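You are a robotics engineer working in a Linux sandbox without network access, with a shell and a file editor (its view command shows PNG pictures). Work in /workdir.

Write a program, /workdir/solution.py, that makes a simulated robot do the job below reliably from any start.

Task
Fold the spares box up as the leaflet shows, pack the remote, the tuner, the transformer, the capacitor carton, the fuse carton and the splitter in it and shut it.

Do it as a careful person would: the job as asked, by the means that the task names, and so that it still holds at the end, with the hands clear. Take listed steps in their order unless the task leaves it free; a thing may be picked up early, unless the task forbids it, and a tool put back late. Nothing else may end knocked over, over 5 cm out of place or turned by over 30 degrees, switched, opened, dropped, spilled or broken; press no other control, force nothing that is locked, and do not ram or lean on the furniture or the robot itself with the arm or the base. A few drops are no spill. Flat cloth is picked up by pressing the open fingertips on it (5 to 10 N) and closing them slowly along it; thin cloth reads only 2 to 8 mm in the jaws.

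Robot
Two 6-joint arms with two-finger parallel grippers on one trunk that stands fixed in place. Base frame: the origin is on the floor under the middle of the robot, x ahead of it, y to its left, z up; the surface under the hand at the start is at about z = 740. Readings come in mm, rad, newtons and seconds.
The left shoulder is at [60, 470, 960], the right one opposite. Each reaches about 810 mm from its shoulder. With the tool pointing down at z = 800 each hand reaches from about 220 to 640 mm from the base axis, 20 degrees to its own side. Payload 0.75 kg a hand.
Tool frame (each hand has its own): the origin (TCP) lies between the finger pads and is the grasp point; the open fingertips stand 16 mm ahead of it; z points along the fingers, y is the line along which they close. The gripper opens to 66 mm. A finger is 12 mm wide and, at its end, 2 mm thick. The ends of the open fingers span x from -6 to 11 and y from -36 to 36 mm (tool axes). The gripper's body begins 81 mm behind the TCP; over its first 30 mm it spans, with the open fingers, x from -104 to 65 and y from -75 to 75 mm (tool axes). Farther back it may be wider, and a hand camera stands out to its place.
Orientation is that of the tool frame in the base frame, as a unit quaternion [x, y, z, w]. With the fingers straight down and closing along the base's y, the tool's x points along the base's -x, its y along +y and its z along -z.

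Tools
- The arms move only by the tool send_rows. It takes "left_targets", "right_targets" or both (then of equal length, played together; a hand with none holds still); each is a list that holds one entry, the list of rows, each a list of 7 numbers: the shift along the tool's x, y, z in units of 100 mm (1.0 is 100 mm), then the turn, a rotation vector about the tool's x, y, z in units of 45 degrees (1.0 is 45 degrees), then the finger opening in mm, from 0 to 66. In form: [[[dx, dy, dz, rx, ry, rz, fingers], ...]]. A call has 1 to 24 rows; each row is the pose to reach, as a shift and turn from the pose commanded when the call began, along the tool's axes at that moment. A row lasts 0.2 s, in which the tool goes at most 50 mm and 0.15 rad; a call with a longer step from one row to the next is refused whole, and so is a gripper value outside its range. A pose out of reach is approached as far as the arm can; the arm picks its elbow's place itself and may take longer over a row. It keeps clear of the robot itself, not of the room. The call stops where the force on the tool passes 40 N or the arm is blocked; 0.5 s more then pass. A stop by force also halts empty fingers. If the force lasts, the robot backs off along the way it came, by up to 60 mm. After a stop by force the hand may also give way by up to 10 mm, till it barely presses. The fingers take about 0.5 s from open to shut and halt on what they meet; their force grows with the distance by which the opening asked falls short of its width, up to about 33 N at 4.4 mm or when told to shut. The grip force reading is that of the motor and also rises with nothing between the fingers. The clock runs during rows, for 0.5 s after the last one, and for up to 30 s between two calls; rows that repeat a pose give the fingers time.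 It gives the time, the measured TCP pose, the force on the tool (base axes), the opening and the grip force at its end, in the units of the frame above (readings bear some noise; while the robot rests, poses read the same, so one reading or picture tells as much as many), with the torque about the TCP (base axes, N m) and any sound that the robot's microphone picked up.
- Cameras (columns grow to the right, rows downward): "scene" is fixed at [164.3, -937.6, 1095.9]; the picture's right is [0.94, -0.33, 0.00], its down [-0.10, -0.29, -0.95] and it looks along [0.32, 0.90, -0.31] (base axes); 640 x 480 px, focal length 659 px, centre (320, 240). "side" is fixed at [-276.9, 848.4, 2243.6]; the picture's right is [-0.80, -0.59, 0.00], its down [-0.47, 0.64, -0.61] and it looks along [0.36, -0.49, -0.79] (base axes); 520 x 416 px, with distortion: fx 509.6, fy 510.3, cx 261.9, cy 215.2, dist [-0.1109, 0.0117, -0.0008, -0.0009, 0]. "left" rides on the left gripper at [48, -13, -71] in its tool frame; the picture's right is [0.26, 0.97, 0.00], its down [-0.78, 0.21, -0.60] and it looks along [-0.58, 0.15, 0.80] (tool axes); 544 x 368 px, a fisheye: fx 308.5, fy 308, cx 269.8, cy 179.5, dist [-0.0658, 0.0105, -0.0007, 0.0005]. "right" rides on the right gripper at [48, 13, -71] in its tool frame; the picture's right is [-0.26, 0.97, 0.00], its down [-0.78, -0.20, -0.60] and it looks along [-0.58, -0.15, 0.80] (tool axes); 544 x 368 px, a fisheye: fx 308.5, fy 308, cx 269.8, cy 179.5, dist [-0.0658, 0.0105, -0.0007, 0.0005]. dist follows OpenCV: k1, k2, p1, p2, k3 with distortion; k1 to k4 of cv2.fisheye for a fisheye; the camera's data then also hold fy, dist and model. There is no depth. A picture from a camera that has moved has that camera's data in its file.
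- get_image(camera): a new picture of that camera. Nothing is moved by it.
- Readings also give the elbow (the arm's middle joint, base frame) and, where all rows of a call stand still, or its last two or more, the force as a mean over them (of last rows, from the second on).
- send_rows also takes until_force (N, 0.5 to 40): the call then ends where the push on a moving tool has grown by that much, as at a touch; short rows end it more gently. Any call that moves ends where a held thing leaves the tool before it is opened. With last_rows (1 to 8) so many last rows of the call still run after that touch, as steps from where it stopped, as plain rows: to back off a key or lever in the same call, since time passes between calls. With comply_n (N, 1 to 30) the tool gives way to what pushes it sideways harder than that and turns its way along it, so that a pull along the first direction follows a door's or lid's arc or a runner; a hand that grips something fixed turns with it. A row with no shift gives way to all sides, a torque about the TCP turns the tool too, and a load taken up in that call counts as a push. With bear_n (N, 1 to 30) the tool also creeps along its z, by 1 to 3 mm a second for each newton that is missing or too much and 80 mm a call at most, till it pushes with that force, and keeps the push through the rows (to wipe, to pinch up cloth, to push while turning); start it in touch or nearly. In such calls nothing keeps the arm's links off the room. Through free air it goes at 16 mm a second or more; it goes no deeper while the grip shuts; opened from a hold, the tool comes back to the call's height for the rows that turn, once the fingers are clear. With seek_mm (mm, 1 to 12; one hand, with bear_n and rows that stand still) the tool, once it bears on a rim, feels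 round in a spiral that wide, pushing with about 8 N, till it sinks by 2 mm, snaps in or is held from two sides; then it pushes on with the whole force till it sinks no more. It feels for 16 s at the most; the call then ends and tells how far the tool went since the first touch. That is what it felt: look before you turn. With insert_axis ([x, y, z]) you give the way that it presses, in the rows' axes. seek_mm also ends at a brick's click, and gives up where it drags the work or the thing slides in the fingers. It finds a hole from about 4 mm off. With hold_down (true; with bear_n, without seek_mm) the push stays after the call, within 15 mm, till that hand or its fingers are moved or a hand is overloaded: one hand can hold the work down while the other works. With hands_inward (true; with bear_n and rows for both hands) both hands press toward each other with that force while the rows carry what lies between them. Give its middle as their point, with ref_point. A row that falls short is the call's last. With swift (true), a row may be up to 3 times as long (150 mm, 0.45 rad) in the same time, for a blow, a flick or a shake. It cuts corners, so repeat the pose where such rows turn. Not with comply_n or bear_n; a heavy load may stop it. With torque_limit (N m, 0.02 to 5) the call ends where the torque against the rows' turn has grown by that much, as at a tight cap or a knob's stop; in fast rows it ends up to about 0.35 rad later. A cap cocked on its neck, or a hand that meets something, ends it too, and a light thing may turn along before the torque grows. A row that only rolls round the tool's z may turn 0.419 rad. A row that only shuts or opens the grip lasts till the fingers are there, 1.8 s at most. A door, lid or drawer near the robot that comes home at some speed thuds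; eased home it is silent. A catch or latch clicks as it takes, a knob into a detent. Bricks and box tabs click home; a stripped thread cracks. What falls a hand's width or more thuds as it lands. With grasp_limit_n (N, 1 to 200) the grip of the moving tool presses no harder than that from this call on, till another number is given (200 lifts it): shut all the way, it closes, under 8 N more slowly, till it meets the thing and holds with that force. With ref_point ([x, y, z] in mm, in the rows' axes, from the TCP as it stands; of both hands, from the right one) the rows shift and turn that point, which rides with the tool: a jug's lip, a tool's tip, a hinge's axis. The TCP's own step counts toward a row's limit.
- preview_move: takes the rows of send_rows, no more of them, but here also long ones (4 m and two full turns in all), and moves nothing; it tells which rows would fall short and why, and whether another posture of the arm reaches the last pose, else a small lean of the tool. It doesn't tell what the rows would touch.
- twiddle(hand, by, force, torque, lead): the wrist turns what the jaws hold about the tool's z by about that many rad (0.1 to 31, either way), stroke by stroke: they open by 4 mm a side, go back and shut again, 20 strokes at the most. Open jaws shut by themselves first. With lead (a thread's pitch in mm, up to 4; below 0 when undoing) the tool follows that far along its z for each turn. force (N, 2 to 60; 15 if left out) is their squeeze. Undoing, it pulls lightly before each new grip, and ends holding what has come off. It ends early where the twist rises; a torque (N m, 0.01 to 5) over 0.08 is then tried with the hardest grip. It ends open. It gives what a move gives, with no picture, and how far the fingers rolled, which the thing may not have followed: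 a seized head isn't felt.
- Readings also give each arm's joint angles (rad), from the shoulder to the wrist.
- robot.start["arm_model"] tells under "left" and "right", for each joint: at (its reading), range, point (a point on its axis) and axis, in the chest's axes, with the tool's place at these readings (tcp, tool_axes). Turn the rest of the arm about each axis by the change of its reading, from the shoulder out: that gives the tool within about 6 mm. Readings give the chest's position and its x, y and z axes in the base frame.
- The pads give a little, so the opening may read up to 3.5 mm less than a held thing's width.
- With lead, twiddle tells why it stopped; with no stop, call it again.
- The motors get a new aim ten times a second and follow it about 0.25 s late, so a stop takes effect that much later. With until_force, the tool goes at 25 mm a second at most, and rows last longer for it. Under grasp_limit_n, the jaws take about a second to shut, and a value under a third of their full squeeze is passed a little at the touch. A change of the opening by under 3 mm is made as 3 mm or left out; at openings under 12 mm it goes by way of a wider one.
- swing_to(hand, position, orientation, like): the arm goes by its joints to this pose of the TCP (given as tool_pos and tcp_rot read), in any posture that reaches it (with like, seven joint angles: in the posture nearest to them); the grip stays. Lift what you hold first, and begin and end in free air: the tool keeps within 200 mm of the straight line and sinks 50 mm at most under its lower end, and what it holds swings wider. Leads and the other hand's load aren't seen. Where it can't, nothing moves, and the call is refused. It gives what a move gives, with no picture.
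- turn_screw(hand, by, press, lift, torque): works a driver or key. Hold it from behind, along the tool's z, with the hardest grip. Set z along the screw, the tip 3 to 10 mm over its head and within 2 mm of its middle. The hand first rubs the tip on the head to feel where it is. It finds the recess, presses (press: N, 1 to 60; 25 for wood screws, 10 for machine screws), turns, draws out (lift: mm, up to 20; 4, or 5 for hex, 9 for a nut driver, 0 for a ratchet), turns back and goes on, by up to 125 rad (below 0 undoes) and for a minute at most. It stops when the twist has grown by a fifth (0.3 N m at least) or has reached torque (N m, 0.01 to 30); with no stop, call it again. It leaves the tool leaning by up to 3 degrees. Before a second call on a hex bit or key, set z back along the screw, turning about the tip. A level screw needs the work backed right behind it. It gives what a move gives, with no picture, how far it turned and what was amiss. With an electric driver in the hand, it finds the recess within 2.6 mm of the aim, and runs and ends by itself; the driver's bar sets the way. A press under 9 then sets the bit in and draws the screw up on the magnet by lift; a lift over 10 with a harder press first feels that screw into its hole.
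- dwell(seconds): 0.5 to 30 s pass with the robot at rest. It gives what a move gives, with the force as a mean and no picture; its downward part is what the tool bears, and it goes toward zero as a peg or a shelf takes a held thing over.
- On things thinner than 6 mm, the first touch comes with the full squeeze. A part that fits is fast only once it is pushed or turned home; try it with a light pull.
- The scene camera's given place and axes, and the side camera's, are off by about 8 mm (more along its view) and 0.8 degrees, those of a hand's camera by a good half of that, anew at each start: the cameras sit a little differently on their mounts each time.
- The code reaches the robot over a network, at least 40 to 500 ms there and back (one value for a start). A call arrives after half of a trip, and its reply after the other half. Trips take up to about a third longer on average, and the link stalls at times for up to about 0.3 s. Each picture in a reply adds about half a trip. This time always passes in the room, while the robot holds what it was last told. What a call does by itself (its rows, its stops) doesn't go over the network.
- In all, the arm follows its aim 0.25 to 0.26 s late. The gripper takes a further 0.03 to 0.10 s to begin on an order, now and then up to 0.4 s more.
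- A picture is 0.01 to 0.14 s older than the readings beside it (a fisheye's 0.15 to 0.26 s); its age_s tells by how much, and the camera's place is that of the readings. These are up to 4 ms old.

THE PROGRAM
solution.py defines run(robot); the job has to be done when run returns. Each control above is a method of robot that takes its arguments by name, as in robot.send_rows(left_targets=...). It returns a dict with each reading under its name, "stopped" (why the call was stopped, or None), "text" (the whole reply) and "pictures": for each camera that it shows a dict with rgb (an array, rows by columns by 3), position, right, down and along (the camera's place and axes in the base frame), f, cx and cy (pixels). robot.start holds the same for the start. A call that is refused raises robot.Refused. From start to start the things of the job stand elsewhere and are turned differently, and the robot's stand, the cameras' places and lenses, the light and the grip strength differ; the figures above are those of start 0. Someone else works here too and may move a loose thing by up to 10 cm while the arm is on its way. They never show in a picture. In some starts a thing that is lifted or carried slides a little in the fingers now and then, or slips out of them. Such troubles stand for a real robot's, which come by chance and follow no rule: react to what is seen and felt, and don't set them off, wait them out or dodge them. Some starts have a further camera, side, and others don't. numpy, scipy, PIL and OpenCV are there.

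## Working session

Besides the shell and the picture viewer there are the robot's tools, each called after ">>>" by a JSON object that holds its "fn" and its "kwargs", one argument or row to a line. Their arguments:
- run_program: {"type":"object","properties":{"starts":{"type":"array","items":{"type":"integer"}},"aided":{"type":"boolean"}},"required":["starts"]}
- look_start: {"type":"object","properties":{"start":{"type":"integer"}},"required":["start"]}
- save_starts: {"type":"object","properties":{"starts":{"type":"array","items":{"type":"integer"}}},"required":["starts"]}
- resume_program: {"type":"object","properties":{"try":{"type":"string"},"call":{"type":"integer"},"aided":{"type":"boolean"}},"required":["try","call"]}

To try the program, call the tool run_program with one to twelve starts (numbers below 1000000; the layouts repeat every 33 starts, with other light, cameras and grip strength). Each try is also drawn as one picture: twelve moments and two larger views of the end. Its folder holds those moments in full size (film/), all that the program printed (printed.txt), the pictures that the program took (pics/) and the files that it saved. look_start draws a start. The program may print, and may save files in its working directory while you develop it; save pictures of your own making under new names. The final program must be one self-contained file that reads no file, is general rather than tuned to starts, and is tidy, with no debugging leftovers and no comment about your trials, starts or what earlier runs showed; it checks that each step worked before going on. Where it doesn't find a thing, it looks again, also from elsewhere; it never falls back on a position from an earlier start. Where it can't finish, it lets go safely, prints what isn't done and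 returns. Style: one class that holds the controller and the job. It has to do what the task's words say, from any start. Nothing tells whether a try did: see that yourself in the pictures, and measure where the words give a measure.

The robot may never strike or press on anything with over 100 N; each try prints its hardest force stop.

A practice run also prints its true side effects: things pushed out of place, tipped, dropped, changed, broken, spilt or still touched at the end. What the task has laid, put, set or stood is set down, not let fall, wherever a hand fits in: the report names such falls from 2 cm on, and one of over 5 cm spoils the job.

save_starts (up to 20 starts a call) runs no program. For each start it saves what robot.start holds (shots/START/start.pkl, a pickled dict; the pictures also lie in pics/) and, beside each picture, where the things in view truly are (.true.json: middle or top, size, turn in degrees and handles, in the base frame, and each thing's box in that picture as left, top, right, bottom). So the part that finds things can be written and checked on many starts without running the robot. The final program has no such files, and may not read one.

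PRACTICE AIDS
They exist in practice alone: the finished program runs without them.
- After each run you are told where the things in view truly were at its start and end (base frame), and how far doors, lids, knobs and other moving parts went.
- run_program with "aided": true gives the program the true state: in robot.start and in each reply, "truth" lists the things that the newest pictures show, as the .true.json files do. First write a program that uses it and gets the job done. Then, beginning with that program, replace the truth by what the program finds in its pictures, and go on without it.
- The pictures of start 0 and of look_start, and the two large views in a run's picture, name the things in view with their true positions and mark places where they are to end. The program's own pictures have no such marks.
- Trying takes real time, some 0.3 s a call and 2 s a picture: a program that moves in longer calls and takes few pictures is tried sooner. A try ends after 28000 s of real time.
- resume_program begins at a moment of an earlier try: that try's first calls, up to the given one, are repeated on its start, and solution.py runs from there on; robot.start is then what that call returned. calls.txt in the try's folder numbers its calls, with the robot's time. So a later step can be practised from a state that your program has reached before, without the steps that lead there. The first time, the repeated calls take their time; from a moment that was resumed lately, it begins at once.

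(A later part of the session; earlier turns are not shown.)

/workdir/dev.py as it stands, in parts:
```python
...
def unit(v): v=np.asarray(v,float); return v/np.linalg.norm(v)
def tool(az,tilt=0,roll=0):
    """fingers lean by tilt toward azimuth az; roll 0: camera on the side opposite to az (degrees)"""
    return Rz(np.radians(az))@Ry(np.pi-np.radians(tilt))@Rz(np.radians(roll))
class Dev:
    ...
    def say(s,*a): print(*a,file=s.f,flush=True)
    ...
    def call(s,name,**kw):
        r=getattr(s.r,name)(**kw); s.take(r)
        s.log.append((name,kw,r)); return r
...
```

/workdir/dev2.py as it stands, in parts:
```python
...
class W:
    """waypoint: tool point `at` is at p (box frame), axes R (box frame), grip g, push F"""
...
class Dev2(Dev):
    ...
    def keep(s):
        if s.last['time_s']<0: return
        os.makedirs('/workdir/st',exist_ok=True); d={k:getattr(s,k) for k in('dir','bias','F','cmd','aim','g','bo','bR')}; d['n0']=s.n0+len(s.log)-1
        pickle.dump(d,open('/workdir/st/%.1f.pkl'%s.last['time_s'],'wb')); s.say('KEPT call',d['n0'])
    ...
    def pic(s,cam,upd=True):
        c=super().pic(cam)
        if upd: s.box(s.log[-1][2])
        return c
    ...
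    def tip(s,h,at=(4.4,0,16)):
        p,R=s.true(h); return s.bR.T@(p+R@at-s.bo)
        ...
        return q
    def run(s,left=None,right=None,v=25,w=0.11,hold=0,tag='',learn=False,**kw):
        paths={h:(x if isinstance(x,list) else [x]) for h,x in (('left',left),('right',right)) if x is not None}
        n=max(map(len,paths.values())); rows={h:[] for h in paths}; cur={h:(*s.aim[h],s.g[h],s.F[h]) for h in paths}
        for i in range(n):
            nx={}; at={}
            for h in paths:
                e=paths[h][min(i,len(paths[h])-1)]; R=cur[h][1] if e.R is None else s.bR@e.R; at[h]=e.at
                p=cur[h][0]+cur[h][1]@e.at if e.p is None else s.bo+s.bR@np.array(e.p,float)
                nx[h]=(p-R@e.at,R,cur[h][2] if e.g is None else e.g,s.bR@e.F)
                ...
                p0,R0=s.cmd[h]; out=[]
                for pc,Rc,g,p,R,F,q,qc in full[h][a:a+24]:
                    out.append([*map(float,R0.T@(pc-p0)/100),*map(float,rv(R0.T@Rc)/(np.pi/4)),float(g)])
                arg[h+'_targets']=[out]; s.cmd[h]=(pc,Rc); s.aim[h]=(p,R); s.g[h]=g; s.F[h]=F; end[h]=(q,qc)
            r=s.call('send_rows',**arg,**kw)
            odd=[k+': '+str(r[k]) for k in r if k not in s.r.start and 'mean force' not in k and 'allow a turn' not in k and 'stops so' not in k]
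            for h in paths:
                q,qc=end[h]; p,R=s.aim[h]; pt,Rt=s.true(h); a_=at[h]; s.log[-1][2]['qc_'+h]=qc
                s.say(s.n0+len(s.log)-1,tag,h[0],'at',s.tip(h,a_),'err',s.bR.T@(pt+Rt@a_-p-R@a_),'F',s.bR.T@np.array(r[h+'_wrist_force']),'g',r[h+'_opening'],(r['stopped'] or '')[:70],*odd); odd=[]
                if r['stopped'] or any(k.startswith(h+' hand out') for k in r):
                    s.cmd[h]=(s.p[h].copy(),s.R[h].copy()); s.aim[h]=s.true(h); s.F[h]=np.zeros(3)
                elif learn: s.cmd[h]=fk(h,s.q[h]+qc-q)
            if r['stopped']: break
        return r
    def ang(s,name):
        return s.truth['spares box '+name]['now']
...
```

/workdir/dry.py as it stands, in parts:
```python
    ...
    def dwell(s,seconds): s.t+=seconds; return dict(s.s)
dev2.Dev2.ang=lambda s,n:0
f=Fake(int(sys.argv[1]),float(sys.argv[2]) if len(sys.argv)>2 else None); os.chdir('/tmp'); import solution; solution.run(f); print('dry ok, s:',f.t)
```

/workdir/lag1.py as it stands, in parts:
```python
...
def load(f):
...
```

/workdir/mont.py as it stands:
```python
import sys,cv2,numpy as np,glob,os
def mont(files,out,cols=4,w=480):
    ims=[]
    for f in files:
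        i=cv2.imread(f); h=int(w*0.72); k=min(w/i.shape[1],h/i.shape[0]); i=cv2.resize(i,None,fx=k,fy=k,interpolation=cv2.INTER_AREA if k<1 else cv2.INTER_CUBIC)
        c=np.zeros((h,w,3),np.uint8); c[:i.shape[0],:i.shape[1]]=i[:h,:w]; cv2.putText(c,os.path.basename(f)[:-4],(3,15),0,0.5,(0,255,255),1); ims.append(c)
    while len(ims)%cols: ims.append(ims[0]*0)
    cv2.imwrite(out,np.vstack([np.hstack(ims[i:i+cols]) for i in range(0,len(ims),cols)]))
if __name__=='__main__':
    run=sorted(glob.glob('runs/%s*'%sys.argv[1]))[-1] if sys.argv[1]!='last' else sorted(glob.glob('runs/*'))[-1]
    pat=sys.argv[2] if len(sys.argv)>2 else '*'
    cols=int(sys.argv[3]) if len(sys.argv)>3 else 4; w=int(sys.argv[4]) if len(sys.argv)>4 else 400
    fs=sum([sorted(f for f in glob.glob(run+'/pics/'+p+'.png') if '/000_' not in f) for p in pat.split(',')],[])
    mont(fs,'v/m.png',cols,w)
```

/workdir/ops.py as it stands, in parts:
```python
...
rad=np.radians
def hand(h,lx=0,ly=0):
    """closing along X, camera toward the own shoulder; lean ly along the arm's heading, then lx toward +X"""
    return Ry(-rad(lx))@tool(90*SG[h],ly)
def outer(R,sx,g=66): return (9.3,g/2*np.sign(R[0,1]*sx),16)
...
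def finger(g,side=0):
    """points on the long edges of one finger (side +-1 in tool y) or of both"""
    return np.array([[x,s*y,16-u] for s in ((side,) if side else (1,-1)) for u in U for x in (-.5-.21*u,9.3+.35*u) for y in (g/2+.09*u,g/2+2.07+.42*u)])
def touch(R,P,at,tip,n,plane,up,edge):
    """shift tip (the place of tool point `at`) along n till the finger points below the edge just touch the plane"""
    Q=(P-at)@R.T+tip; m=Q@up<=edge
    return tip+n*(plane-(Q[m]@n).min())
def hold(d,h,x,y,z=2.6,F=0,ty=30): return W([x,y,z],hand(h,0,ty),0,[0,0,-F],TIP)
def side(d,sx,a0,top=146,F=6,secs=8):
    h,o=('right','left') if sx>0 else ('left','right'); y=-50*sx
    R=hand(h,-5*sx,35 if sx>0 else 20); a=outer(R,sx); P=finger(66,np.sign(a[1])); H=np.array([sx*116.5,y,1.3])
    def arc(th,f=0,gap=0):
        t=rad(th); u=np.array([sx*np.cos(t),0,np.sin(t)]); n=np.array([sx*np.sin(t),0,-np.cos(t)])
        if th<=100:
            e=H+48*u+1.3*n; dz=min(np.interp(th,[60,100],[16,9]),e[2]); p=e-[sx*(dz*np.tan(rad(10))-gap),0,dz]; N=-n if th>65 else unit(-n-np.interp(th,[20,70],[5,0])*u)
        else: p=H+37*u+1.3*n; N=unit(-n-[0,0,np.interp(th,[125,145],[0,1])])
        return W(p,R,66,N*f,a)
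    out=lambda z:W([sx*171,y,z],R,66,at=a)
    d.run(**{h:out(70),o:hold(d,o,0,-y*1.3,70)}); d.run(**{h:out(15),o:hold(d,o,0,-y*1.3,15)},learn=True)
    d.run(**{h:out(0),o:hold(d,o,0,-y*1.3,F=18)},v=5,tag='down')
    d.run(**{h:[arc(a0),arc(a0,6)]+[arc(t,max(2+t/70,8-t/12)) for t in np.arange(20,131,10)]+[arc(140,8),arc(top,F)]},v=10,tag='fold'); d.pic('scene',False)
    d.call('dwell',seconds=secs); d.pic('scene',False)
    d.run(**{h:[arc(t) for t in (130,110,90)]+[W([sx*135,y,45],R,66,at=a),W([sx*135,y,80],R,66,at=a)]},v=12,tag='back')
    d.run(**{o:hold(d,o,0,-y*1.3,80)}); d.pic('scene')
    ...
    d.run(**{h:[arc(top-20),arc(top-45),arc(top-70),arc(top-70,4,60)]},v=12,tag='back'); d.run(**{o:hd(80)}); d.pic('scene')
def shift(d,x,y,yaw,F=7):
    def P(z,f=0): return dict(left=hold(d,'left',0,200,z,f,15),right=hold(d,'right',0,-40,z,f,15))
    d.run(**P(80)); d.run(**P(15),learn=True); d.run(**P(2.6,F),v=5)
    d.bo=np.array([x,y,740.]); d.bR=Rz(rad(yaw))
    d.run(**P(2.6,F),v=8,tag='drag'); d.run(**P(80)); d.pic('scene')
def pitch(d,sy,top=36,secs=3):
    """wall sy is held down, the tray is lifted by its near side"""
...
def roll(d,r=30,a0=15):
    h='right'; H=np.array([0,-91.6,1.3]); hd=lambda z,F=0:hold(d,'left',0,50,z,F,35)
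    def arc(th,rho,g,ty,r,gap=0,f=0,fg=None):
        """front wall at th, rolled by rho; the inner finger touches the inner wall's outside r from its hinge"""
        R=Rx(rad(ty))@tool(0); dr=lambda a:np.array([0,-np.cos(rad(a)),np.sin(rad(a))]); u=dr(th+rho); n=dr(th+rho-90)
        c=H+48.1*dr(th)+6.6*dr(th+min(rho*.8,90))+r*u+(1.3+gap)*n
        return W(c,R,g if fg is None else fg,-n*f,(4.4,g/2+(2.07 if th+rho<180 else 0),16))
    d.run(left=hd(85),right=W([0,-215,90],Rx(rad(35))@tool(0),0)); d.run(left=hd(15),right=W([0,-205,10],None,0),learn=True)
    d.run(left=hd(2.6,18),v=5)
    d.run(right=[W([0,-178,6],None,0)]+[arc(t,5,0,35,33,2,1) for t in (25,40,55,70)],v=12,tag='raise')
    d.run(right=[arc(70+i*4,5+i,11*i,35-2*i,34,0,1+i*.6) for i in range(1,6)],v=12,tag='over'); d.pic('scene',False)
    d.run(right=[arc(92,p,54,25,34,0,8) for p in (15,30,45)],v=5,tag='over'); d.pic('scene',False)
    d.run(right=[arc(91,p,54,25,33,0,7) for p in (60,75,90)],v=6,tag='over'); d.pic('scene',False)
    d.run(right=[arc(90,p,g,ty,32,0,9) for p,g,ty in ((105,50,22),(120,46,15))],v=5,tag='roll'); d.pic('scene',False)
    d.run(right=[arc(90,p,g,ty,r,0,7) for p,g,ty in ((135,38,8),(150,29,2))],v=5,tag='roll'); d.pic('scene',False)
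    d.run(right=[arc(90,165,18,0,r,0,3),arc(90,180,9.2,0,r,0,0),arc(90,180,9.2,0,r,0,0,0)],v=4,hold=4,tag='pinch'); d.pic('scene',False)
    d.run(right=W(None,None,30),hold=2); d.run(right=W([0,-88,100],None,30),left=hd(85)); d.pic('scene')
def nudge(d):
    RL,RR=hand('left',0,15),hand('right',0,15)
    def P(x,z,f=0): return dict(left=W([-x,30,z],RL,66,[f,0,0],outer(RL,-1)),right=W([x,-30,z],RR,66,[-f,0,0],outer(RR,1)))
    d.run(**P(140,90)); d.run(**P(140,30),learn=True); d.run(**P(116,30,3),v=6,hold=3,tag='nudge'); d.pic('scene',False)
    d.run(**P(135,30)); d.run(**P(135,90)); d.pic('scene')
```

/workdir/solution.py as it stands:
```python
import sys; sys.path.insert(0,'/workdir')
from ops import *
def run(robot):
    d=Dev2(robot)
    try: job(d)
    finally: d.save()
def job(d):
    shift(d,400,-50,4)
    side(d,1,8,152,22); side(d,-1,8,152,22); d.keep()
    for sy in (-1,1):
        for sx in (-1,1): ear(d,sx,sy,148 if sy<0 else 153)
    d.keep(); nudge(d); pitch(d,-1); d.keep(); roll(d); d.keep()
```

```bash
cd /workdir; W=200 ./lg | grep -E "pic|KEPT|stop|reach|fold|over|roll|pinch|nudge|block|SING"; python3 mont.py last '*scene' 4 400
```

```text
6 pic scene box=[409, -51, 742.0],-1,0 fW=1 llw=1 lbe=1 ls=9
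36 fold r at [85.5 -55.6 19.9] err [1.1 -5.6 0. ] F [3.7 -1.5 23.1] g 65.9 
11 pic scene box=[404, -56, 741.0],-4,0 rs=146 rfe=-23 rbe=-23 lbe=1
13 pic scene box=[404, -57, 741.0],-4,0 rfe=-72 rs=160 rbe=-76 lbe=1
16 pic scene box=[400, -50, 741.0],-4,0 rs=95 rfe=-40 rbe=-42 lbe=1 ls=9
46 fold l at [-100.1 60.1 -1.4] err [-15.7 10.1 -21.2] F [-7.5 0.6 5.8] g 65.9 
21 pic scene box=[415, -55, 741.0],-8,0 ls=80 lbe=1 rs=95
23 pic scene box=[415, -55, 741.0],-8,0 ls=80 lbe=1 rs=95
26 pic scene box=[409, -59, 741.0],-9,0 ls=43 fW=1 lbe=1 rs=95 rfe=-40
KEPT call 52
SINGULAR right [0.8, 0.21, 2.39, 0.98, 0.18, -1.54]
SINGULAR right [0.8, 0.25, 2.39, 1.12, 0.16, -1.68]
SINGULAR right [0.8, 0.29, 2.39, 1.29, 0.14, -1.86]
SINGULAR right [0.79, 0.33, 2.39, 1.47, 0.14, -2.04]
SINGULAR right [0.79, 0.33, 2.39, 1.47, 0.14, -2.04]
SINGULAR right [0.77, 0.33, 2.38, 1.42, 0.15, -2.01]
SINGULAR right [0.75, 0.34, 2.36, 1.33, 0.17, -1.96]
SINGULAR right [0.73, 0.34, 2.34, 1.26, 0.19, -1.92]
31 pic scene box=[409, -58, 741.0],-9,0 fW=1 lfe=-2 rbe=-42 rs=95 ls=33
33 pic scene box=[409, -58, 741.0],-9,0 ls=33 fW=1 lfe=-2 rbe=-42 rs=95
35 pic scene box=[409, -59, 741.0],-9,0 ls=33 fW=1 lfe=-2 rbe=-42 rs=95
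38 pic scene box=[405, -53, 741.0],-9,0 fW=1 rs=95 rbe=-42 lfe=-2 ls=33
43 pic scene box=[405, -53, 741.0],-9,0 fW=1 rfe=-40 lbe=1 ls=33 rs=95
45 pic scene box=[406, -53, 741.0],-9,0 rs=95 rfe=-40 fW=1 lbe=1 ls=33
47 pic scene box=[406, -54, 741.0],-9,0 rs=95 rfe=-40 fW=1 lbe=1 ls=33
50 pic scene box=[403, -50, 741.0],-9,0 rfe=-40 rs=95 lbe=1 ls=33
55 pic scene box=[403, -50, 741.0],-9,0 lbe=-2 rfe=-40 rs=95
57 pic scene box=[403, -49, 741.0],-9,0 ls=33 lbe=-2 rfe=-40 rs=95
59 pic scene box=[403, -49, 741.0],-9,0 ls=33 lbe=-2 rfe=-40 rs=95
62 pic scene box=[400, -53, 742.0],-10,0 lbe=-1 rfe=-40 rs=95 ls=33
67 pic scene box=[401, -52, 741.0],-9,0 rbe=-43 lfe=-1 rs=93
69 pic scene box=[401, -51, 741.0],-9,0 rs=93 rbe=-43 lfe=-1 ls=33
71 pic scene box=[401, -51, 741.0],-9,0 rs=93 rbe=-43 lfe=-1 ls=33
74 pic scene box=[400, -53, 741.0],-10,0 rbe=-43 rs=93 lfe=-1 ls=33
KEPT call 100
103 nudge l at [-105.6 33.8 31.2] err [10.4 3.8 1.2] F [-2.9 3.1 1.3] g 65.9 
103 nudge r at [109.3 -26.1 27.6] err [-6.7 3.9 -2.4] F [4. 2.8 -2.2] g 65.9 
78 pic scene box=[392, -50, 741.0],-11,0 rs=94 ls=33 rfe=-40 lbe=-1 rbe=-43
81 pic scene box=[392, -50, 741.0],-11,0 rs=94 ls=33 rfe=-40 lbe=-1 rbe=-43 lfe=-1
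87 pic scene box=[392, -50, 741.0],-11,0 ls=33 rfe=-40 lfe=-1 rs=94 lbe=-1
93 pic scene box=[391, -51, 742.0],-11,0 ls=33 lbe=-1 rfe=-40 lfe=-1 rs=94
KEPT call 119
124 over r at [-3. -79.6 91.8] err [-3. 6.5 2.2] F [-1.3 -1.8 1.1] g 54.8 
99 pic scene box=[391, -52, 741.0],-11,0 rs=94 rbe=-43 ls=33 rfe=-40
126 over r at [-6.7 -57.3 76. ] err [-6.7 4.6 -2.7] F [-2.2 -1.6 1.5] g 54.8 
101 pic scene box=[391, -52, 741.0],-11,0 rs=94 rbe=-43 rfe=-40 ls=33
128 over r at [-3.6 -54.6 45.5] err [-3.6 -3.1 -6.6] F [-0.2 -1.5 1.8] g 54.8 
103 pic scene box=[391, -52, 741.0],-11,0 rs=94 rfe=-40 rbe=-43 lfe=-1
130 roll r at [-3.8 -68.6 23.1] err [-3.8 -11.9 -11.4] F [-1.5 -1.4 1.1] g 45.9 
105 pic scene box=[391, -52, 741.0],-11,0 rs=94 rfe=-40 lfe=-1 rbe=-43
132 roll r at [1.2 -79.7 17.3] err [1.2 -10.8 -6.8] F [-1.2 -2.4 0.6] g 28.9 
107 pic scene box=[391, -52, 741.0],-11,0 rs=94 rfe=-40 rbe=-43 lfe=-1
134 pinch r at [0.7 -85.2 19.5] err [0.7 -1.5 0.1] F [1.5 2.5 -2.2] g 0.0 
109 pic scene box=[391, -52, 741.0],-11,0 rs=94 rfe=-40 rbe=-43 lfe=-1
112 pic scene box=[388, -46, 741.0],-11,0 rs=94 rfe=-40 rbe=-43 ls=33
KEPT call 138
```

```bash
cd /workdir
cd st; rm -f $(ls | grep -vE '^(10.6|30.6|49.4).pkl'); cd ..; python3 - <<'E'
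s=open('ops.py').read()
a=s.index('def side('); b=s.index('def shift(')
s=s[:a]+'''def bend(d,h,o,hd,path,groups,f,fmax,tol=2.5,tag='bend'):
    """path(angle, force) is followed group by group; the force adapts to the lag, the holder pushes back and tracks the box"""
    p0=d.tip(o,hd.at); bo=d.bo.copy()
    for G in groups:
        for i in range(4):
            ws=[path(t,f) for t in (G if i==0 else G[-1:])]
            hs=[W(hd.p-d.bR.T@(d.bo-bo),hd.R,hd.g,hd.F-w.F*[1,1,0],hd.at) for w in ws]
            d.run(**{h:ws,o:hs},v=10,quiet=True)
            sh_=(d.tip(o,hd.at)+d.bR.T@(d.bo-bo)-p0)*[1,1,0]; n=unit(path(G[-1],1).F)
            lag=n@(ws[-1].p+sh_-d.bR.T@(d.bo-bo)-d.tip(h,ws[-1].at)); d.bo=bo+d.bR@sh_
            d.say(d.n0+len(d.log)-1,tag,G[-1],'f %.1f lag %.1f'%(f,lag),'tip',d.tip(h,ws[-1].at),'shift',sh_,d.last['stopped'] or '')
            k=1/(n[2]**2/1.5+(1-n[2]**2)/.45); f0=f; f=float(np.clip(f+.8*k*lag,0,fmax))
            if lag<tol or f0>=fmax: break
    return f
def side(d,sx,a0,top=150,secs=8):
    h,o=('right','left') if sx>0 else ('left','right'); y=-50*sx
    R=hand(h,-5*sx,35 if sx>0 else 20); a=outer(R,sx); P=finger(66,np.sign(a[1])); H=np.array([sx*116.5,y,1.3])
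    def arc(th,f=0,gap=0):
        t=rad(th); u=np.array([sx*np.cos(t),0,np.sin(t)]); n=np.array([sx*np.sin(t),0,-np.cos(t)])
        if th<=100:
            e=H+48*u+1.3*n; dz=min(np.interp(th,[60,100],[16,11]),e[2]); p=e-[sx*(dz*np.tan(rad(10))-gap),0,dz]; N=-n if th>65 else unit(-n-np.interp(th,[20,70],[5,0])*u)
        else: p=H+37*u+1.3*n; N=unit(-n-[0,0,np.interp(th,[125,145],[0,1])])
        return W(p,R,66,N*f,a)
    out=lambda z:W([sx*171,y,z],R,66,at=a); hd=hold(d,o,0,-y*1.3,F=24)
    d.run(**{h:out(70),o:hold(d,o,0,-y*1.3,70)}); d.run(**{h:out(15),o:hold(d,o,0,-y*1.3,15)},learn=True)
    d.run(**{h:out(0),o:hd},v=5,tag='down')
    f=bend(d,h,o,hd,arc,[(a0,a0,20,30,40),(55,70),(85,95),(108,120),(135,)],6,12)
    bend(d,h,o,hd,arc,[(top,)],f+3,22,1); d.pic('scene',False)
    d.call('dwell',seconds=secs); d.pic('scene',False)
    d.run(**{h:[arc(t) for t in (130,110,95)]+[W([sx*135,y,45],R,66,at=a),W([sx*135,y,80],R,66,at=a)],o:hold(d,o,0,-y*1.3,F=15)},v=12,tag='back')
    d.run(**{o:hold(d,o,0,-y*1.3,80)}); d.pic('scene')
def ear(d,sx,sy,top,secs=3,a0=-35):
    h='left' if sy>0 else 'right'; o='left' if sy<0 else 'right'; H=np.array([sx*116.5,sy*88.3,0]); r=46 if sy<0 else 43
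    def arc(ph,f=0,gap=0,dz=0):
        R=Ry(sx*rad(np.interp(ph,[30,130],[4,-4])))@tool(SG[h]*(90-sx*.25*max(ph,0)),20 if sx>0 else 15); a=outer(R,sx); a=(0,a[1],16); P=finger(66,np.sign(a[1]))
        t=rad(ph); u=np.array([-sx*np.sin(t),sy*np.cos(t),0]); n=np.array([sx*np.cos(t),sy*np.sin(t),0]); z=14+9*max(0,np.sin(t))
        return W(touch(R,P,a,H+r*u+[0,0,z],n,H@n+1.3+gap,np.array([0,0,1.]),40)+[0,0,dz],R,66,-n*f,a)
    hd=lambda z,F=0:hold(d,o,-sx*25,-sy*70,z,F)
    d.run(**{h:arc(a0,0,12,65),o:hd(80)}); d.run(**{h:arc(a0,0,8),o:hd(15)},learn=True,v=12); d.run(**{o:hd(2.6,18)},v=5)
    bend(d,h,o,hd(2.6,18),arc,[(a0,-15,0,15,30,45),(60,75,90,105),(120,135),(top,)],1.5,4,tag='ear'); d.pic('scene',False)
    d.call('dwell',seconds=secs)
    d.run(**{h:[arc(top-20),arc(top-45),arc(top-70),arc(top-70,0,4,60)],o:hd(2.6,15)},v=12,tag='back'); d.run(**{o:hd(80)}); d.pic('scene')
'''+s[b:]
open('ops.py','w').write(s)
s=open('dev2.py').read()
s=s.replace("learn=False,**kw","learn=False,quiet=False,**kw").replace("                s.say(s.n0+len(s.log)-1,tag,h[0],'at'","                if not quiet or odd: s.say(s.n0+len(s.log)-1,tag,h[0],'at'")
open('dev2.py','w').write(s)
s=open('solution.py').read()
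s=s[:s.index('def job')]+'''def job(d):
    shift(d,400,-50,4)
    side(d,1,8); side(d,-1,8); d.keep()
    if min(d.ang('left side'),d.ang('right side'))<70: return
    for sy in (-1,1):
        for sx in (-1,1): ear(d,sx,sy,148 if sy<0 else 153)
    d.keep(); nudge(d); pitch(d,-1); d.keep(); roll(d); d.keep()
'''
open('solution.py','w').write(s)
E
sed -i 's/lambda s,n:0/lambda s,n:90/' dry.py; python3 dry.py 0 49.4; grep SING /tmp/log.txt | head -5
```

```text
dry ok, s: 273.4000000000001
```

>>> {"fn": "resume_program", "kwargs": {
  "try": "runs/020_start0",
  "call": 26,
  "aided": true
}}

```text
start 0: the program crashed; ended at 206 s after 80 calls; force stops 0; side effects: none; picture: runs/030_start0/film.png
truly, at the start (base frame, mm): spares box middle [394.0, -49.0, 741.0], turned -6.0 degrees; remote middle [394.0, 402.0, 749.0], turned -175.0 degrees; spares box inside top [394.0, -47.0, 743.0], turned -6.0 degrees; tuner middle [415.0, -426.0, 748.0], turned -163.0 degrees; transformer middle [597.0, 379.0, 756.0], turned -124.0 degrees; capacitor carton middle [445.0, -330.0, 755.0], turned 98.0 degrees; fuse carton middle [555.0, -458.0, 751.0], turned -68.0 degrees; splitter middle [327.0, -318.0, 750.0], turned 14.0 degrees; spares box inner wall middle [376.0, -218.0, 741.0], turned to 0.0 degrees (shut 90.0, open 0.0); spares box wall top middle [379.0, -191.0, 741.0], turned to -0.0 degrees (shut 90.0, open 0.0); spares box back wall middle [406.0, 66.0, 741.0], turned to -0.0 degrees (shut 90.0, open 0.0); spares box left back ear middle [266.0, 80.0, 741.0], turned to 0.0 degrees (shut 90.0, open 0.0); spares box front wall middle [382.0, -164.0, 741.0], turned to -0.0 degrees (shut 90.0, open 0.0); reflector screen middle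 [470.0, -563.0, 785.0], turned -90.0 degrees; spares box left side middle [254.0, -34.0, 741.0], turned to 0.0 degrees (shut 90.0, open 0.0); spares box right front ear middle [522.0, -180.0, 741.0], turned to -0.0 degrees (shut 90.0, open 0.0)
truly, at the end (base frame, mm): spares box middle [404.0, -50.0, 741.0], turned -4.0 degrees; remote middle [394.0, 402.0, 749.0], turned -175.0 degrees; spares box inside top [404.0, -49.0, 743.0], turned -4.0 degrees; tuner middle [415.0, -426.0, 748.0], turned -163.0 degrees; transformer middle [597.0, 379.0, 756.0], turned -124.0 degrees; capacitor carton middle [445.0, -330.0, 755.0], turned 98.0 degrees; fuse carton middle [555.0, -458.0, 751.0], turned -68.0 degrees; splitter middle [327.0, -318.0, 750.0], turned 14.0 degrees; spares box left back ear middle [316.0, 45.0, 770.0], turned to 89.3 degrees (shut 90.0, open 0.0); spares box right front ear middle [487.0, -148.0, 769.0], turned to 84.4 degrees (shut 90.0, open 0.0); spares box front wall middle [395.0, -166.0, 742.0], turned to 0.1 degrees (shut 90.0, open 0.0); spares box back wall middle [412.0, 65.0, 741.0], turned to -0.0 degrees (shut 90.0, open 0.0); spares box wall top middle [393.0, -193.0, 742.0], turned to -0.0 degrees (shut 90.0, open 0.0); spares box left front ear middle [305.0, -135.0, 770.0], turned to 83.9 degrees (shut 90.0, open 0.0); spares box inner wall middle [391.0, -220.0, 742.0], turned to -0.0 degrees (shut 90.0, open 0.0); spares box right side middle [523.0, -59.0, 766.0], turned to 83.8 degrees (shut 90.0, open 0.0)
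truly, parts that move: spares box inner wall turns from 90 (shut) to 0 (open) degrees: 0 at the start, 0 to 0 on the way, -0 at the end; spares box wall top turns from 90 (shut) to 0 (open) degrees: -0 at the start, -0 to -0 on the way, -0 at the end; spares box back wall turns from 90 (shut) to 0 (open) degrees: -0 at the start, -0 to 0.2 on the way, -0 at the end; spares box left back ear turns from 90 (shut) to 0 (open) degrees: 0 at the start, -35.1 to 153.8 on the way, 89.3 at the end; spares box front wall turns from 90 (shut) to 0 (open) degrees: -0 at the start, -0 to 0.7 on the way, 0.1 at the end; spares box left side turns from 90 (shut) to 0 (open) degrees: 0 at the start, 0 to 148.3 on the way, 80.8 at the end; spares box right front ear turns from 90 (shut) to 0 (open) degrees: -0 at the start, -37.5 to 145.8 on the way, 84.4 at the end; spares box right side turns from 90 (shut) to 0 (open) degrees: 13.4 at the start, 13.4 to 149.1 on the way, 83.8 at the end
Traceback (most recent call last):
  File "solution.py", line 5, in run
    try: job(d)
         ~~~^^^
  File "solution.py", line 12, in job
    for sx in (-1,1): ear(d,sx,sy,148 if sy<0 else 153)
                      ~~~^^^^^^^^^^^^^^^^^^^^^^^^^^^^^^
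  File "/workdir/ops.py", line 76, in ear
    d.run(**{h:arc(a0,0,12,65),o:hd(80)}); d.run(**{h:arc(a0,0,8),o:hd(15)},learn=True,v=12); d.run(**{o:hd(2.6,18)},v=5)
    ~~~~~^^^^^^^^^^^^^^^^^^^^^^^^^^^^^^^^
  File "/workdir/dev2.py", line 74, in run
    q=s.inv(h,p,R); s.dir[h]=np.clip(s.dir[h]+(q-q0)/.001,-1,1); q0=q; c,hw=band(h,q)
  File "/workdir/dev2.py", line 49, in inv
    if q is None: raise ValueError('reach %s %s'%(h,p))
                  ^^^^^^^^^^^^^^^^^^^^^^^^^^^^^^^^^^^^^
ValueError: reach left [543.6  53.6 836.3]
```

```bash
cd /workdir; W=200 ./lg | grep -E "pic|KEPT|stop|reach|bend|ear|over|roll|pinch|nudge|block|SING"; python3 mont.py last '*scene' 4 400
```

```text
6 pic scene box=[411, -50, 741.0],-1,0 fW=1 llw=1 ls=9 lbe=1
36 bend 40 f 6.0 lag 2.1 tip [154.3 -54.1 13.2] shift [-0.3 -2.4 -0. ] 
37 bend 70 f 6.8 lag 2.8 tip [134.9 -55.2 32.3] shift [-1. -3.3 -0. ] 
38 bend 70 f 7.9 lag 0.2 tip [132.2 -54.8 32.3] shift [-0.2 -3.2 -0. ] 
39 bend 95 f 8.0 lag -2.1 tip [109.4 -53.4 37.4] shift [-0.2 -3.1 -0. ] 
40 bend 120 f 7.2 lag -4.8 tip [94.8 -51.3 31.9] shift [-0.7 -3.9 -0. ] 
41 bend 135 f 5.2 lag -0.4 tip [90.3 -51.4 28.5] shift [-1.2 -3.4 -0. ] 
42 bend 150 f 7.9 lag 4.1 tip [87.8 -51.1 24.5] shift [0.9 -0.1 0. ] 
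43 bend 150 f 12.2 lag 2.9 tip [86.5 -51. 23.5] shift [0.9 -0.1 0. ] 
44 bend 150 f 15.2 lag 0.5 tip [85.5 -51. 21.4] shift [0.8 -0.4 0. ] 
19 pic scene box=[408, -54, 741.0],-3,0 rs=144 rfe=-22 rbe=-22 lbe=1
21 pic scene box=[408, -54, 741.0],-3,0 rs=149 rfe=-38 rbe=-38 lbe=1
24 pic scene box=[406, -53, 741.0],-3,0 rs=88 rfe=-18 rbe=-18 lbe=1 ls=9
54 bend 40 f 6.0 lag 5.6 tip [-159.3 49.9 9.9] shift [-0.2 -0. -0. ] 
55 bend 40 f 8.2 lag 6.5 tip [-159.8 49.9 11.2] shift [0.3 -0.1 -0. ] 
56 bend 40 f 10.8 lag 6.1 tip [-159.4 49.6 11.3] shift [0.1 0.6 -0. ] 
57 bend 40 f 12.0 lag 5.7 tip [-159.1 50.4 11. ] shift [-0.4 0.1 -0. ] 
58 bend 70 f 12.0 lag -21.5 tip [-112.5 49.4 41.7] shift [-0.5 -0.2 -0. ] 
59 bend 95 f 3.6 lag 0.8 tip [-112.3 49.7 38.8] shift [-0.6 -0.4 -0. ] 
60 bend 120 f 3.9 lag 1.6 tip [-99.7 48.5 36.2] shift [-0.1 0.2 -0. ] 
61 bend 135 f 4.6 lag 1.0 tip [-90.6 48.7 29.9] shift [0.2 -0.4 -0. ] 
62 bend 150 f 8.3 lag 3.5 tip [-86.3 49.6 24.2] shift [0. -0.2 0. ] 
63 bend 150 f 12.0 lag 1.4 tip [-84.7 49.1 22.4] shift [0.3 0.1 0. ] 
64 bend 150 f 13.4 lag -0.1 tip [-83. 49. 21.4] shift [-0.4 0.5 0. ] 
39 pic scene box=[407, -53, 741.0],-4,0 ls=147 lbe=-28 lfe=-28 rfe=-18
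41 pic scene box=[407, -53, 741.0],-4,0 ls=148 lbe=-35 lfe=-35 rfe=-18
44 pic scene box=[406, -54, 741.0],-4,0 ls=88 lbe=-17 lfe=-17 rfe=-18 rs=88
KEPT call 70
74 ear 45 f 1.5 lag -2.6 tip [-84.1 -119.2 21. ] shift [0.3 -0.9 0. ] 
75 ear 105 f 0.6 lag -0.9 tip [-71.2 -77. 23.2] shift [0.7 -0.2 0. ] 
76 ear 135 f 0.2 lag 0.1 tip [-80.8 -55.8 20.1] shift [0.5 -0.5 0. ] 
77 ear 148 f 0.3 lag 1.1 tip [-87.5 -50. 19.2] shift [0.5 -0.6 0. ] 
52 pic scene box=[407, -55, 741.0],-4,0 lfe=144 ls=82 rbe=-18 rs=88
56 pic scene box=[404, -51, 741.0],-4,0 lfe=84 rbe=-18 rs=88 ls=81
86 ear 45 f 1.5 lag -3.7 tip [82.8 -119. 20.2] shift [0.1 -0.6 -0. ] 
87 ear 105 f 0.2 lag -0.8 tip [71.3 -77.2 22.2] shift [0.4 -1.1 0. ] 
88 ear 135 f 0.0 lag -0.8 tip [82.4 -56.1 19.9] shift [0.4 -1.3 0. ] 
89 ear 148 f 0.0 lag -0.5 tip [89.6 -48.9 19. ] shift [0.8 -1.3 0. ] 
64 pic scene box=[405, -53, 741.0],-4,0 rfe=145 rs=84 lbe=-17 ls=81
68 pic scene box=[404, -51, 741.0],-4,0 rfe=84 lbe=-17 ls=81 lfe=84
98 ear 45 f 1.5 lag 1.9 tip [-90. 119.7 19.7] shift [0.3 0.5 0. ] 
99 ear 105 f 2.2 lag -3.6 tip [-77. 75.8 24.6] shift [1. 1.1 0. ] 
100 ear 135 f 0.9 lag 0.9 tip [-83.9 60.1 20.6] shift [0. 1. -0.] 
101 ear 153 f 1.2 lag -1.1 tip [-94.2 50.6 18.2] shift [0.1 1.1 -0. ] 
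76 pic scene box=[405, -50, 741.0],-4,0 lbe=153 ls=81 rfe=84 lfe=84
80 pic scene box=[404, -50, 741.0],-4,0 lbe=89 rfe=84 lfe=84 rs=84
```

```bash
cd /workdir; sed -i 's/20 if sx>0 else 15); a=outer/np.interp(ph,[0,90],[34,20]) if sx>0 else 15); a=outer/; s/secs=3,a0=-35/secs=3,a0=-25/' ops.py; python3 - <<'E'
s=open('solution.py').read()
s=s[:s.index('def job')]+'''def job(d):
    for sy in (-1,1):
        for sx in (-1,1): ear(d,sx,sy,150 if sy<0 else 155)
    d.keep(); nudge(d); pitch(d,-1); d.keep(); roll(d); d.keep()
'''
open('solution.py','w').write(s)
s=open('ops.py').read()
a=s.index("    d.run(right=[arc(92,p,54"); b=s.index("    d.run(right=[arc(90,165,18")
s=s[:a]+"""    G=lambda p:np.interp(p,[90,120,135,150],[54,46,38,29]); TY=lambda p:np.interp(p,[90,150],[25,2])
    path=lambda p,f:arc(90,p,G(p),TY(p),np.interp(p,[40,150],[35,30]),0,f); f=5
    for gr in ((15,30),(45,60),(75,90),(105,120),(135,150)):
        f=bend(d,h,'left',hd(2.6,24),path,[gr],f,14,tag='roll'); d.pic('scene',False)
"""+s[b:]
s=s.replace("d.run(left=hd(2.6,18),v=5)\n    d.run(right=[W([0,-178","d.run(left=hd(2.6,24),v=5)\n    d.run(right=[W([0,-178")
s=s.replace("d.run(right=[arc(90,165,18,0,r,0,3),","d.run(left=hd(2.6,10),right=[arc(90,165,18,0,r,0,3),")
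open('ops.py','w').write(s)
E
ls st; python3 dry.py 0 $(ls st | sed 's/.pkl//' | sort -n | tail -1); grep SING /tmp/log.txt | head -5
```

```text
10.6.pkl
129.7.pkl
30.6.pkl
49.4.pkl
dry ok, s: 188.80000000000004
```

>>> {"fn": "resume_program", "kwargs": {
  "try": "runs/030_start0",
  "call": 70,
  "aided": true
}}

```text
start 0: the program ran to its end; ended at 296 s after 88 calls; force stops 0; side effects: spares box front is still touched; spares box inner is still touched; picture: runs/031_start0/film.png
truly, at the start (base frame, mm): spares box middle [394.0, -49.0, 741.0], turned -6.0 degrees; remote middle [394.0, 402.0, 749.0], turned -175.0 degrees; spares box inside top [394.0, -47.0, 743.0], turned -6.0 degrees; tuner middle [415.0, -426.0, 748.0], turned -163.0 degrees; transformer middle [597.0, 379.0, 756.0], turned -124.0 degrees; capacitor carton middle [445.0, -330.0, 755.0], turned 98.0 degrees; fuse carton middle [555.0, -458.0, 751.0], turned -68.0 degrees; splitter middle [327.0, -318.0, 750.0], turned 14.0 degrees; spares box inner wall middle [376.0, -218.0, 741.0], turned to 0.0 degrees (shut 90.0, open 0.0); spares box wall top middle [379.0, -191.0, 741.0], turned to -0.0 degrees (shut 90.0, open 0.0); spares box back wall middle [406.0, 66.0, 741.0], turned to -0.0 degrees (shut 90.0, open 0.0); spares box left back ear middle [266.0, 80.0, 741.0], turned to 0.0 degrees (shut 90.0, open 0.0); spares box front wall middle [382.0, -164.0, 741.0], turned to -0.0 degrees (shut 90.0, open 0.0); reflector screen middle [470.0, -563.0, 785.0], turned -90.0 degrees; spares box left side middle [254.0, -34.0, 741.0], turned to 0.0 degrees (shut 90.0, open 0.0); spares box right front ear middle [522.0, -180.0, 741.0], turned to -0.0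 degrees (shut 90.0, open 0.0)
truly, at the end (base frame, mm): spares box middle [404.0, -76.0, 789.0], turned -3.0 degrees; remote middle [394.0, 402.0, 749.0], turned -175.0 degrees; spares box inside top [404.0, -74.0, 790.0], turned -3.0 degrees; tuner middle [415.0, -426.0, 748.0], turned -163.0 degrees; transformer middle [597.0, 379.0, 756.0], turned -124.0 degrees; capacitor carton middle [445.0, -330.0, 755.0], turned 98.0 degrees; fuse carton middle [555.0, -458.0, 751.0], turned -68.0 degrees; splitter middle [327.0, -318.0, 750.0], turned 14.0 degrees; spares box wall top middle [399.0, -159.0, 856.0], turned to 64.0 degrees (shut 90.0, open 0.0); spares box inner wall middle [400.0, -139.0, 841.0], turned to 65.8 degrees (shut 90.0, open 0.0); spares box front wall middle [399.0, -164.0, 831.0], turned to 82.2 degrees (shut 90.0, open 0.0); spares box back wall middle [410.0, 37.0, 767.0], turned to 2.9 degrees (shut 90.0, open 0.0); spares box right front ear middle [486.0, -163.0, 830.0], turned to 89.1 degrees (shut 90.0, open 0.0); spares box left front ear middle [312.0, -153.0, 830.0], turned to 89.1 degrees (shut 90.0, open 0.0); spares box left back ear middle [320.0, 20.0, 795.0], turned to 89.6 degrees (shut 90.0, open 0.0); spares box right back ear middle [499.0, 10.0, 795.0], turned to 88.2 degrees (shut 90.0, open 0.0)
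truly, parts that move: spares box inner wall turns from 90 (shut) to 0 (open) degrees: 0 at the start, 0 to 86.9 on the way, 65.8 at the end; spares box wall top turns from 90 (shut) to 0 (open) degrees: -0 at the start, -0 to 83.9 on the way, 64 at the end; spares box back wall turns from 90 (shut) to 0 (open) degrees: -0 at the start, -0.4 to 2.9 on the way, 2.9 at the end; spares box left back ear turns from 90 (shut) to 0 (open) degrees: 0 at the start, -35.1 to 154.4 on the way, 89.6 at the end; spares box front wall turns from 90 (shut) to 0 (open) degrees: -0 at the start, -0 to 90.6 on the way, 82.2 at the end; spares box left side turns from 90 (shut) to 0 (open) degrees: 0 at the start, 0 to 148.3 on the way, 85.6 at the end; spares box right front ear turns from 90 (shut) to 0 (open) degrees: -0 at the start, -37.5 to 148.3 on the way, 89.1 at the end; spares box right side turns from 90 (shut) to 0 (open) degrees: 13.4 at the start, 13.4 to 149.1 on the way, 88.7 at the end
```

```bash
cd /workdir; W=200 ./lg | grep -E "pic|KEPT|stop|reach|bend|over|roll|pinch|nudge|block|SING|ound" | tail -n +7; python3 mont.py last '*scene' 4 400
```

```text
44 pic scene box=[404, -52, 741.0],-4,0 rbe=152 lfe=86 rs=82 rfe=86
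48 pic scene box=[403, -53, 741.0],-4,0 rbe=88 lfe=86 rfe=86 ls=80
KEPT call 118
121 nudge l at [-117.8 30.7 29. ] err [-1.8 0.7 -1. ] F [-7.5 5.2 1.7] g 65.9 
121 nudge r at [116.4 -31.5 28.8] err [0.4 -1.5 -1.2] F [7.5 3.3 -1.8] g 65.9 
52 pic scene box=[401, -56, 742.0],-5,0 rs=92 ls=92 lbe=90 rfe=86 rbe=88 lfe=86
55 pic scene box=[404, -55, 741.0],-4,0 rs=89 ls=89 lbe=90 rfe=86 rbe=88 lfe=86
61 pic scene box=[406, -70, 795.0],-3,36 ls=87 fW=36 Wt=1 lbe=90 rfe=85 lfe=85 rs=89
67 pic scene box=[404, -59, 741.0],-4,0 ls=86 Wt=1 iW=1 fW=16 rfe=85 lbe=90 lfe=85 rs=89
KEPT call 137
142 over r at [-1.1 -82.3 92.7] err [-1.1 3.7 3. ] F [-2.1 -2.8 1.8] g 54.8 
73 pic scene box=[404, -59, 741.0],-4,0 iW=6 Wt=6 fW=89 lbe=90 rbe=88 rfe=90 lfe=89
144 roll 30 f 5.0 lag -0.8 tip [-1.3 -70.7 88. ] shift [-0.1 -0.4 0. ] 
75 pic scene box=[404, -59, 741.0],-4,0 iW=11 Wt=14 fW=91 lbe=90 rbe=88 rfe=90 lfe=91
146 roll 60 f 4.7 lag 0.9 tip [-1.1 -54.4 75. ] shift [-0. -0.1 0. ] 
77 pic scene box=[404, -59, 741.0],-4,0 Wt=41 iW=13 fW=91 lbe=90 rbe=88 rfe=90 lfe=92
148 roll 90 f 5.4 lag 2.3 tip [-1.1 -50.1 55. ] shift [0.4 0. -0. ] 
79 pic scene box=[405, -59, 741.0],-4,0 Wt=76 iW=12 fW=88 rfe=89 lfe=93 lbe=90 rbe=88
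150 roll 120 f 8.1 lag 1.6 tip [-1.2 -57.4 36.7] shift [-0. -0.1 -0. ] 
81 pic scene box=[405, -59, 741.0],-4,0 Wt=79 iW=46 fW=84 rfe=89 lfe=89 lbe=90 rbe=88
152 roll 150 f 9.3 lag -5.6 tip [-0.5 -73.5 20.8] shift [0.1 0.4 -0. ] 
83 pic scene box=[405, -59, 741.0],-4,0 fW=89 Wt=84 iW=81 rfe=90 lfe=90 lbe=90 rbe=88
154 pinch l at [-2.5 50.8 1.7] err [-2.5 0.8 -0.9] F [0.4 -0.9 9.1] g 0.0 
154 pinch r at [-1.4 -78.6 22.3] err [-1.4 5.1 2.9] F [3.8 4.8 -2.6] g 15.1 
85 pic scene box=[404, -61, 742.0],-4,0 iW=87 Wt=80 fW=89 rfe=90 lfe=90 lbe=90 rbe=88
88 pic scene box=[404, -76, 789.0],-3,11 Wt=64 iW=66 fW=82 bW=3 rfe=89 lfe=89 lbe=90 rbe=88
KEPT call 158
```

```bash
cd /workdir; python3 - <<'E'
import pickle
L=pickle.load(open('runs/031_start0/log.pkl','rb'))
for i in (82,84,86): print(i,[ (k,v) for k,v in L[i][2].items() if k.startswith('right_f') or 'open' in k or 'sound' in k or 'hear' in k or k=='time_s'], len(L[i][1]['right_targets'][0]))
print(L[84][2]['text'][:1500])
print([ (t['name'],t.get('now'),t['centre']) for t in L[85][2]['truth'] if 'box' in t['name']])
E
python3 mont.py last '*scene' 4 400; python3 - <<'E'
import cv2,glob,numpy as np
fs=sorted(glob.glob('/workdir/runs/031_start0/pics/*scene.png'))[-6:]
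im=[cv2.resize(cv2.imread(f)[170:350,170:410],None,fx=2,fy=2,interpolation=cv2.INTER_CUBIC) for f in fs]
cv2.imwrite('/workdir/v/m.png',np.vstack([np.hstack(im[:3]),np.hstack(im[3:])]))
E
```

```text
82 [('time_s', 287.2), ('left_opening', 0.0), ('right_ft_torque', [0.2, 0.01, -0.05]), ('right_opening', 30.0), ('right_finger_force', 3.3)] 2
84 [('time_s', 290.4), ('left_opening', 0.0), ('right_ft_torque', [0.46, 0.04, -0.07]), ('right_opening', 15.1), ('right_finger_force', 30.4)] 7
86 [('time_s', 292.8), ('left_opening', 0.0), ('right_ft_torque', [0.05, 0.04, -0.02]), ('right_opening', 30.5), ('right_finger_force', 1.7)] 3
time_s: 290.4
left_tool_pos: [414.2, -1.1, 767.0]
left_tcp_rot: [0.666, 0.676, -0.235, 0.212]
left_wrist_force: [0.3, -0.9, 9.1]
left_mean force: [0.13, -1.32, 9.37]
left_ft_torque: [-0.05, 0.03, 0.0]
left_opening: 0.0
left_finger_force: 26.1
left_joint angles: [0.773, 0.859, 0.0, 1.372, 0.857, 0.634, -1.422]
left_elbow: [250.1, 284.0, 1111.0]
right_tool_pos: [397.8, -141.6, 779.7]
right_tcp_rot: [0.036, 0.998, 0.041, 0.006]
right_wrist_force: [4.1, 4.5, -2.6]
right_mean force: [3.45, 5.35, -1.73]
right_ft_torque: [0.46, 0.04, -0.07]
right_opening: 15.1
right_finger_force: 30.4
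right_joint angles: [0.75, 0.628, 0.0, 1.621, 0.068, 0.826, 0.778]
right_elbow: [224.1, -317.1, 1168.0]
left joints allow a turn about the tool's z of: [1.571, -4.363]
right joints allow a turn about the tool's z of: [2.269, -3.84]
chest position: [0.0, -0.0, 959.9]
chest axes: [[1.0, 0.0, 0.0001], [0.0, 1.0, 0.0], [-0.0001, 0.0, 1.0]]Traceback (most recent call last):
  File "<stdin>", line 5, in <module>
KeyError: 'centre'
```

View /workdir/v/m.png

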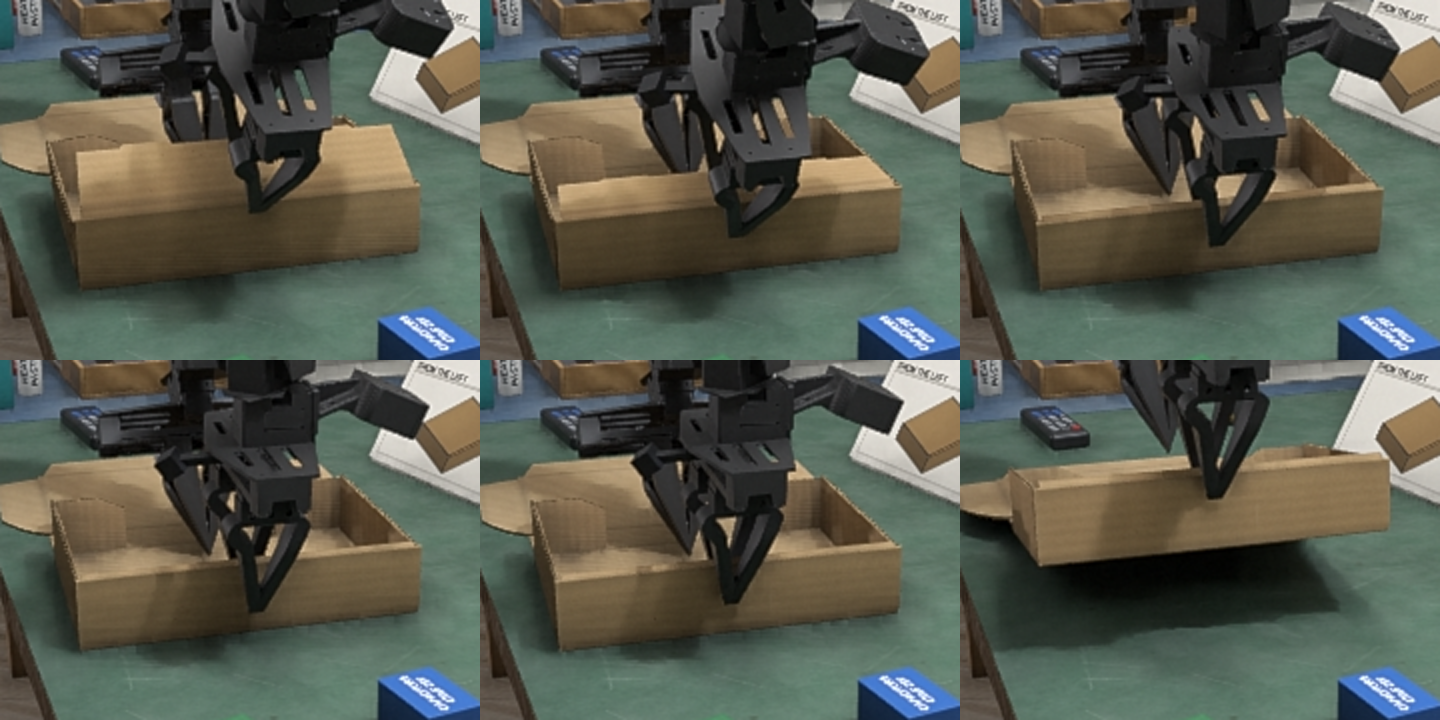

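```bash
cd /workdir
ls st; rm st/29*; python3 - <<'E'
s=open('ops.py').read()
s=s.replace("f=bend(d,h,'left',hd(2.6,24),path,[gr],f,14,tag='roll'); d.pic('scene',False)","f=bend(d,h,'left',hd(2.6,24),path,[gr],f,14,tag='roll')")
a=s.index("    d.run(left=hd(2.6,10),right=[arc(90,165"); b=s.index("def nudge")
s=s[:a]+"""    R=tool(0); d.run(left=hd(2.6,10),right=[W([0,-81,20],R,22)],v=4,hold=2,tag='pinch'); d.keep()
    d.run(right=[W([0,-82,8],R,24,[0,0,-3])],v=4,hold=2,tag='pinch'); d.pic('scene',False)
    d.run(right=[W([0,-86,8],R,0)],v=4,hold=6,tag='pinch'); d.pic('scene',False)
"""+s[b:]
open('ops.py','w').write(s)
s=open('solution.py').read()
s=s[:s.index('def job')]+'''def job(d):
    roll(d); d.keep()
'''
open('solution.py','w').write(s)
E
python3 dry.py 0 $(ls st | sed 's/.pkl//' | sort -n | tail -1); grep SING /tmp/log.txt | head -5
```

```text
10.6.pkl
129.7.pkl
230.9.pkl
263.7.pkl
295.0.pkl
30.6.pkl
49.4.pkl
dry ok, s: 33.0
```

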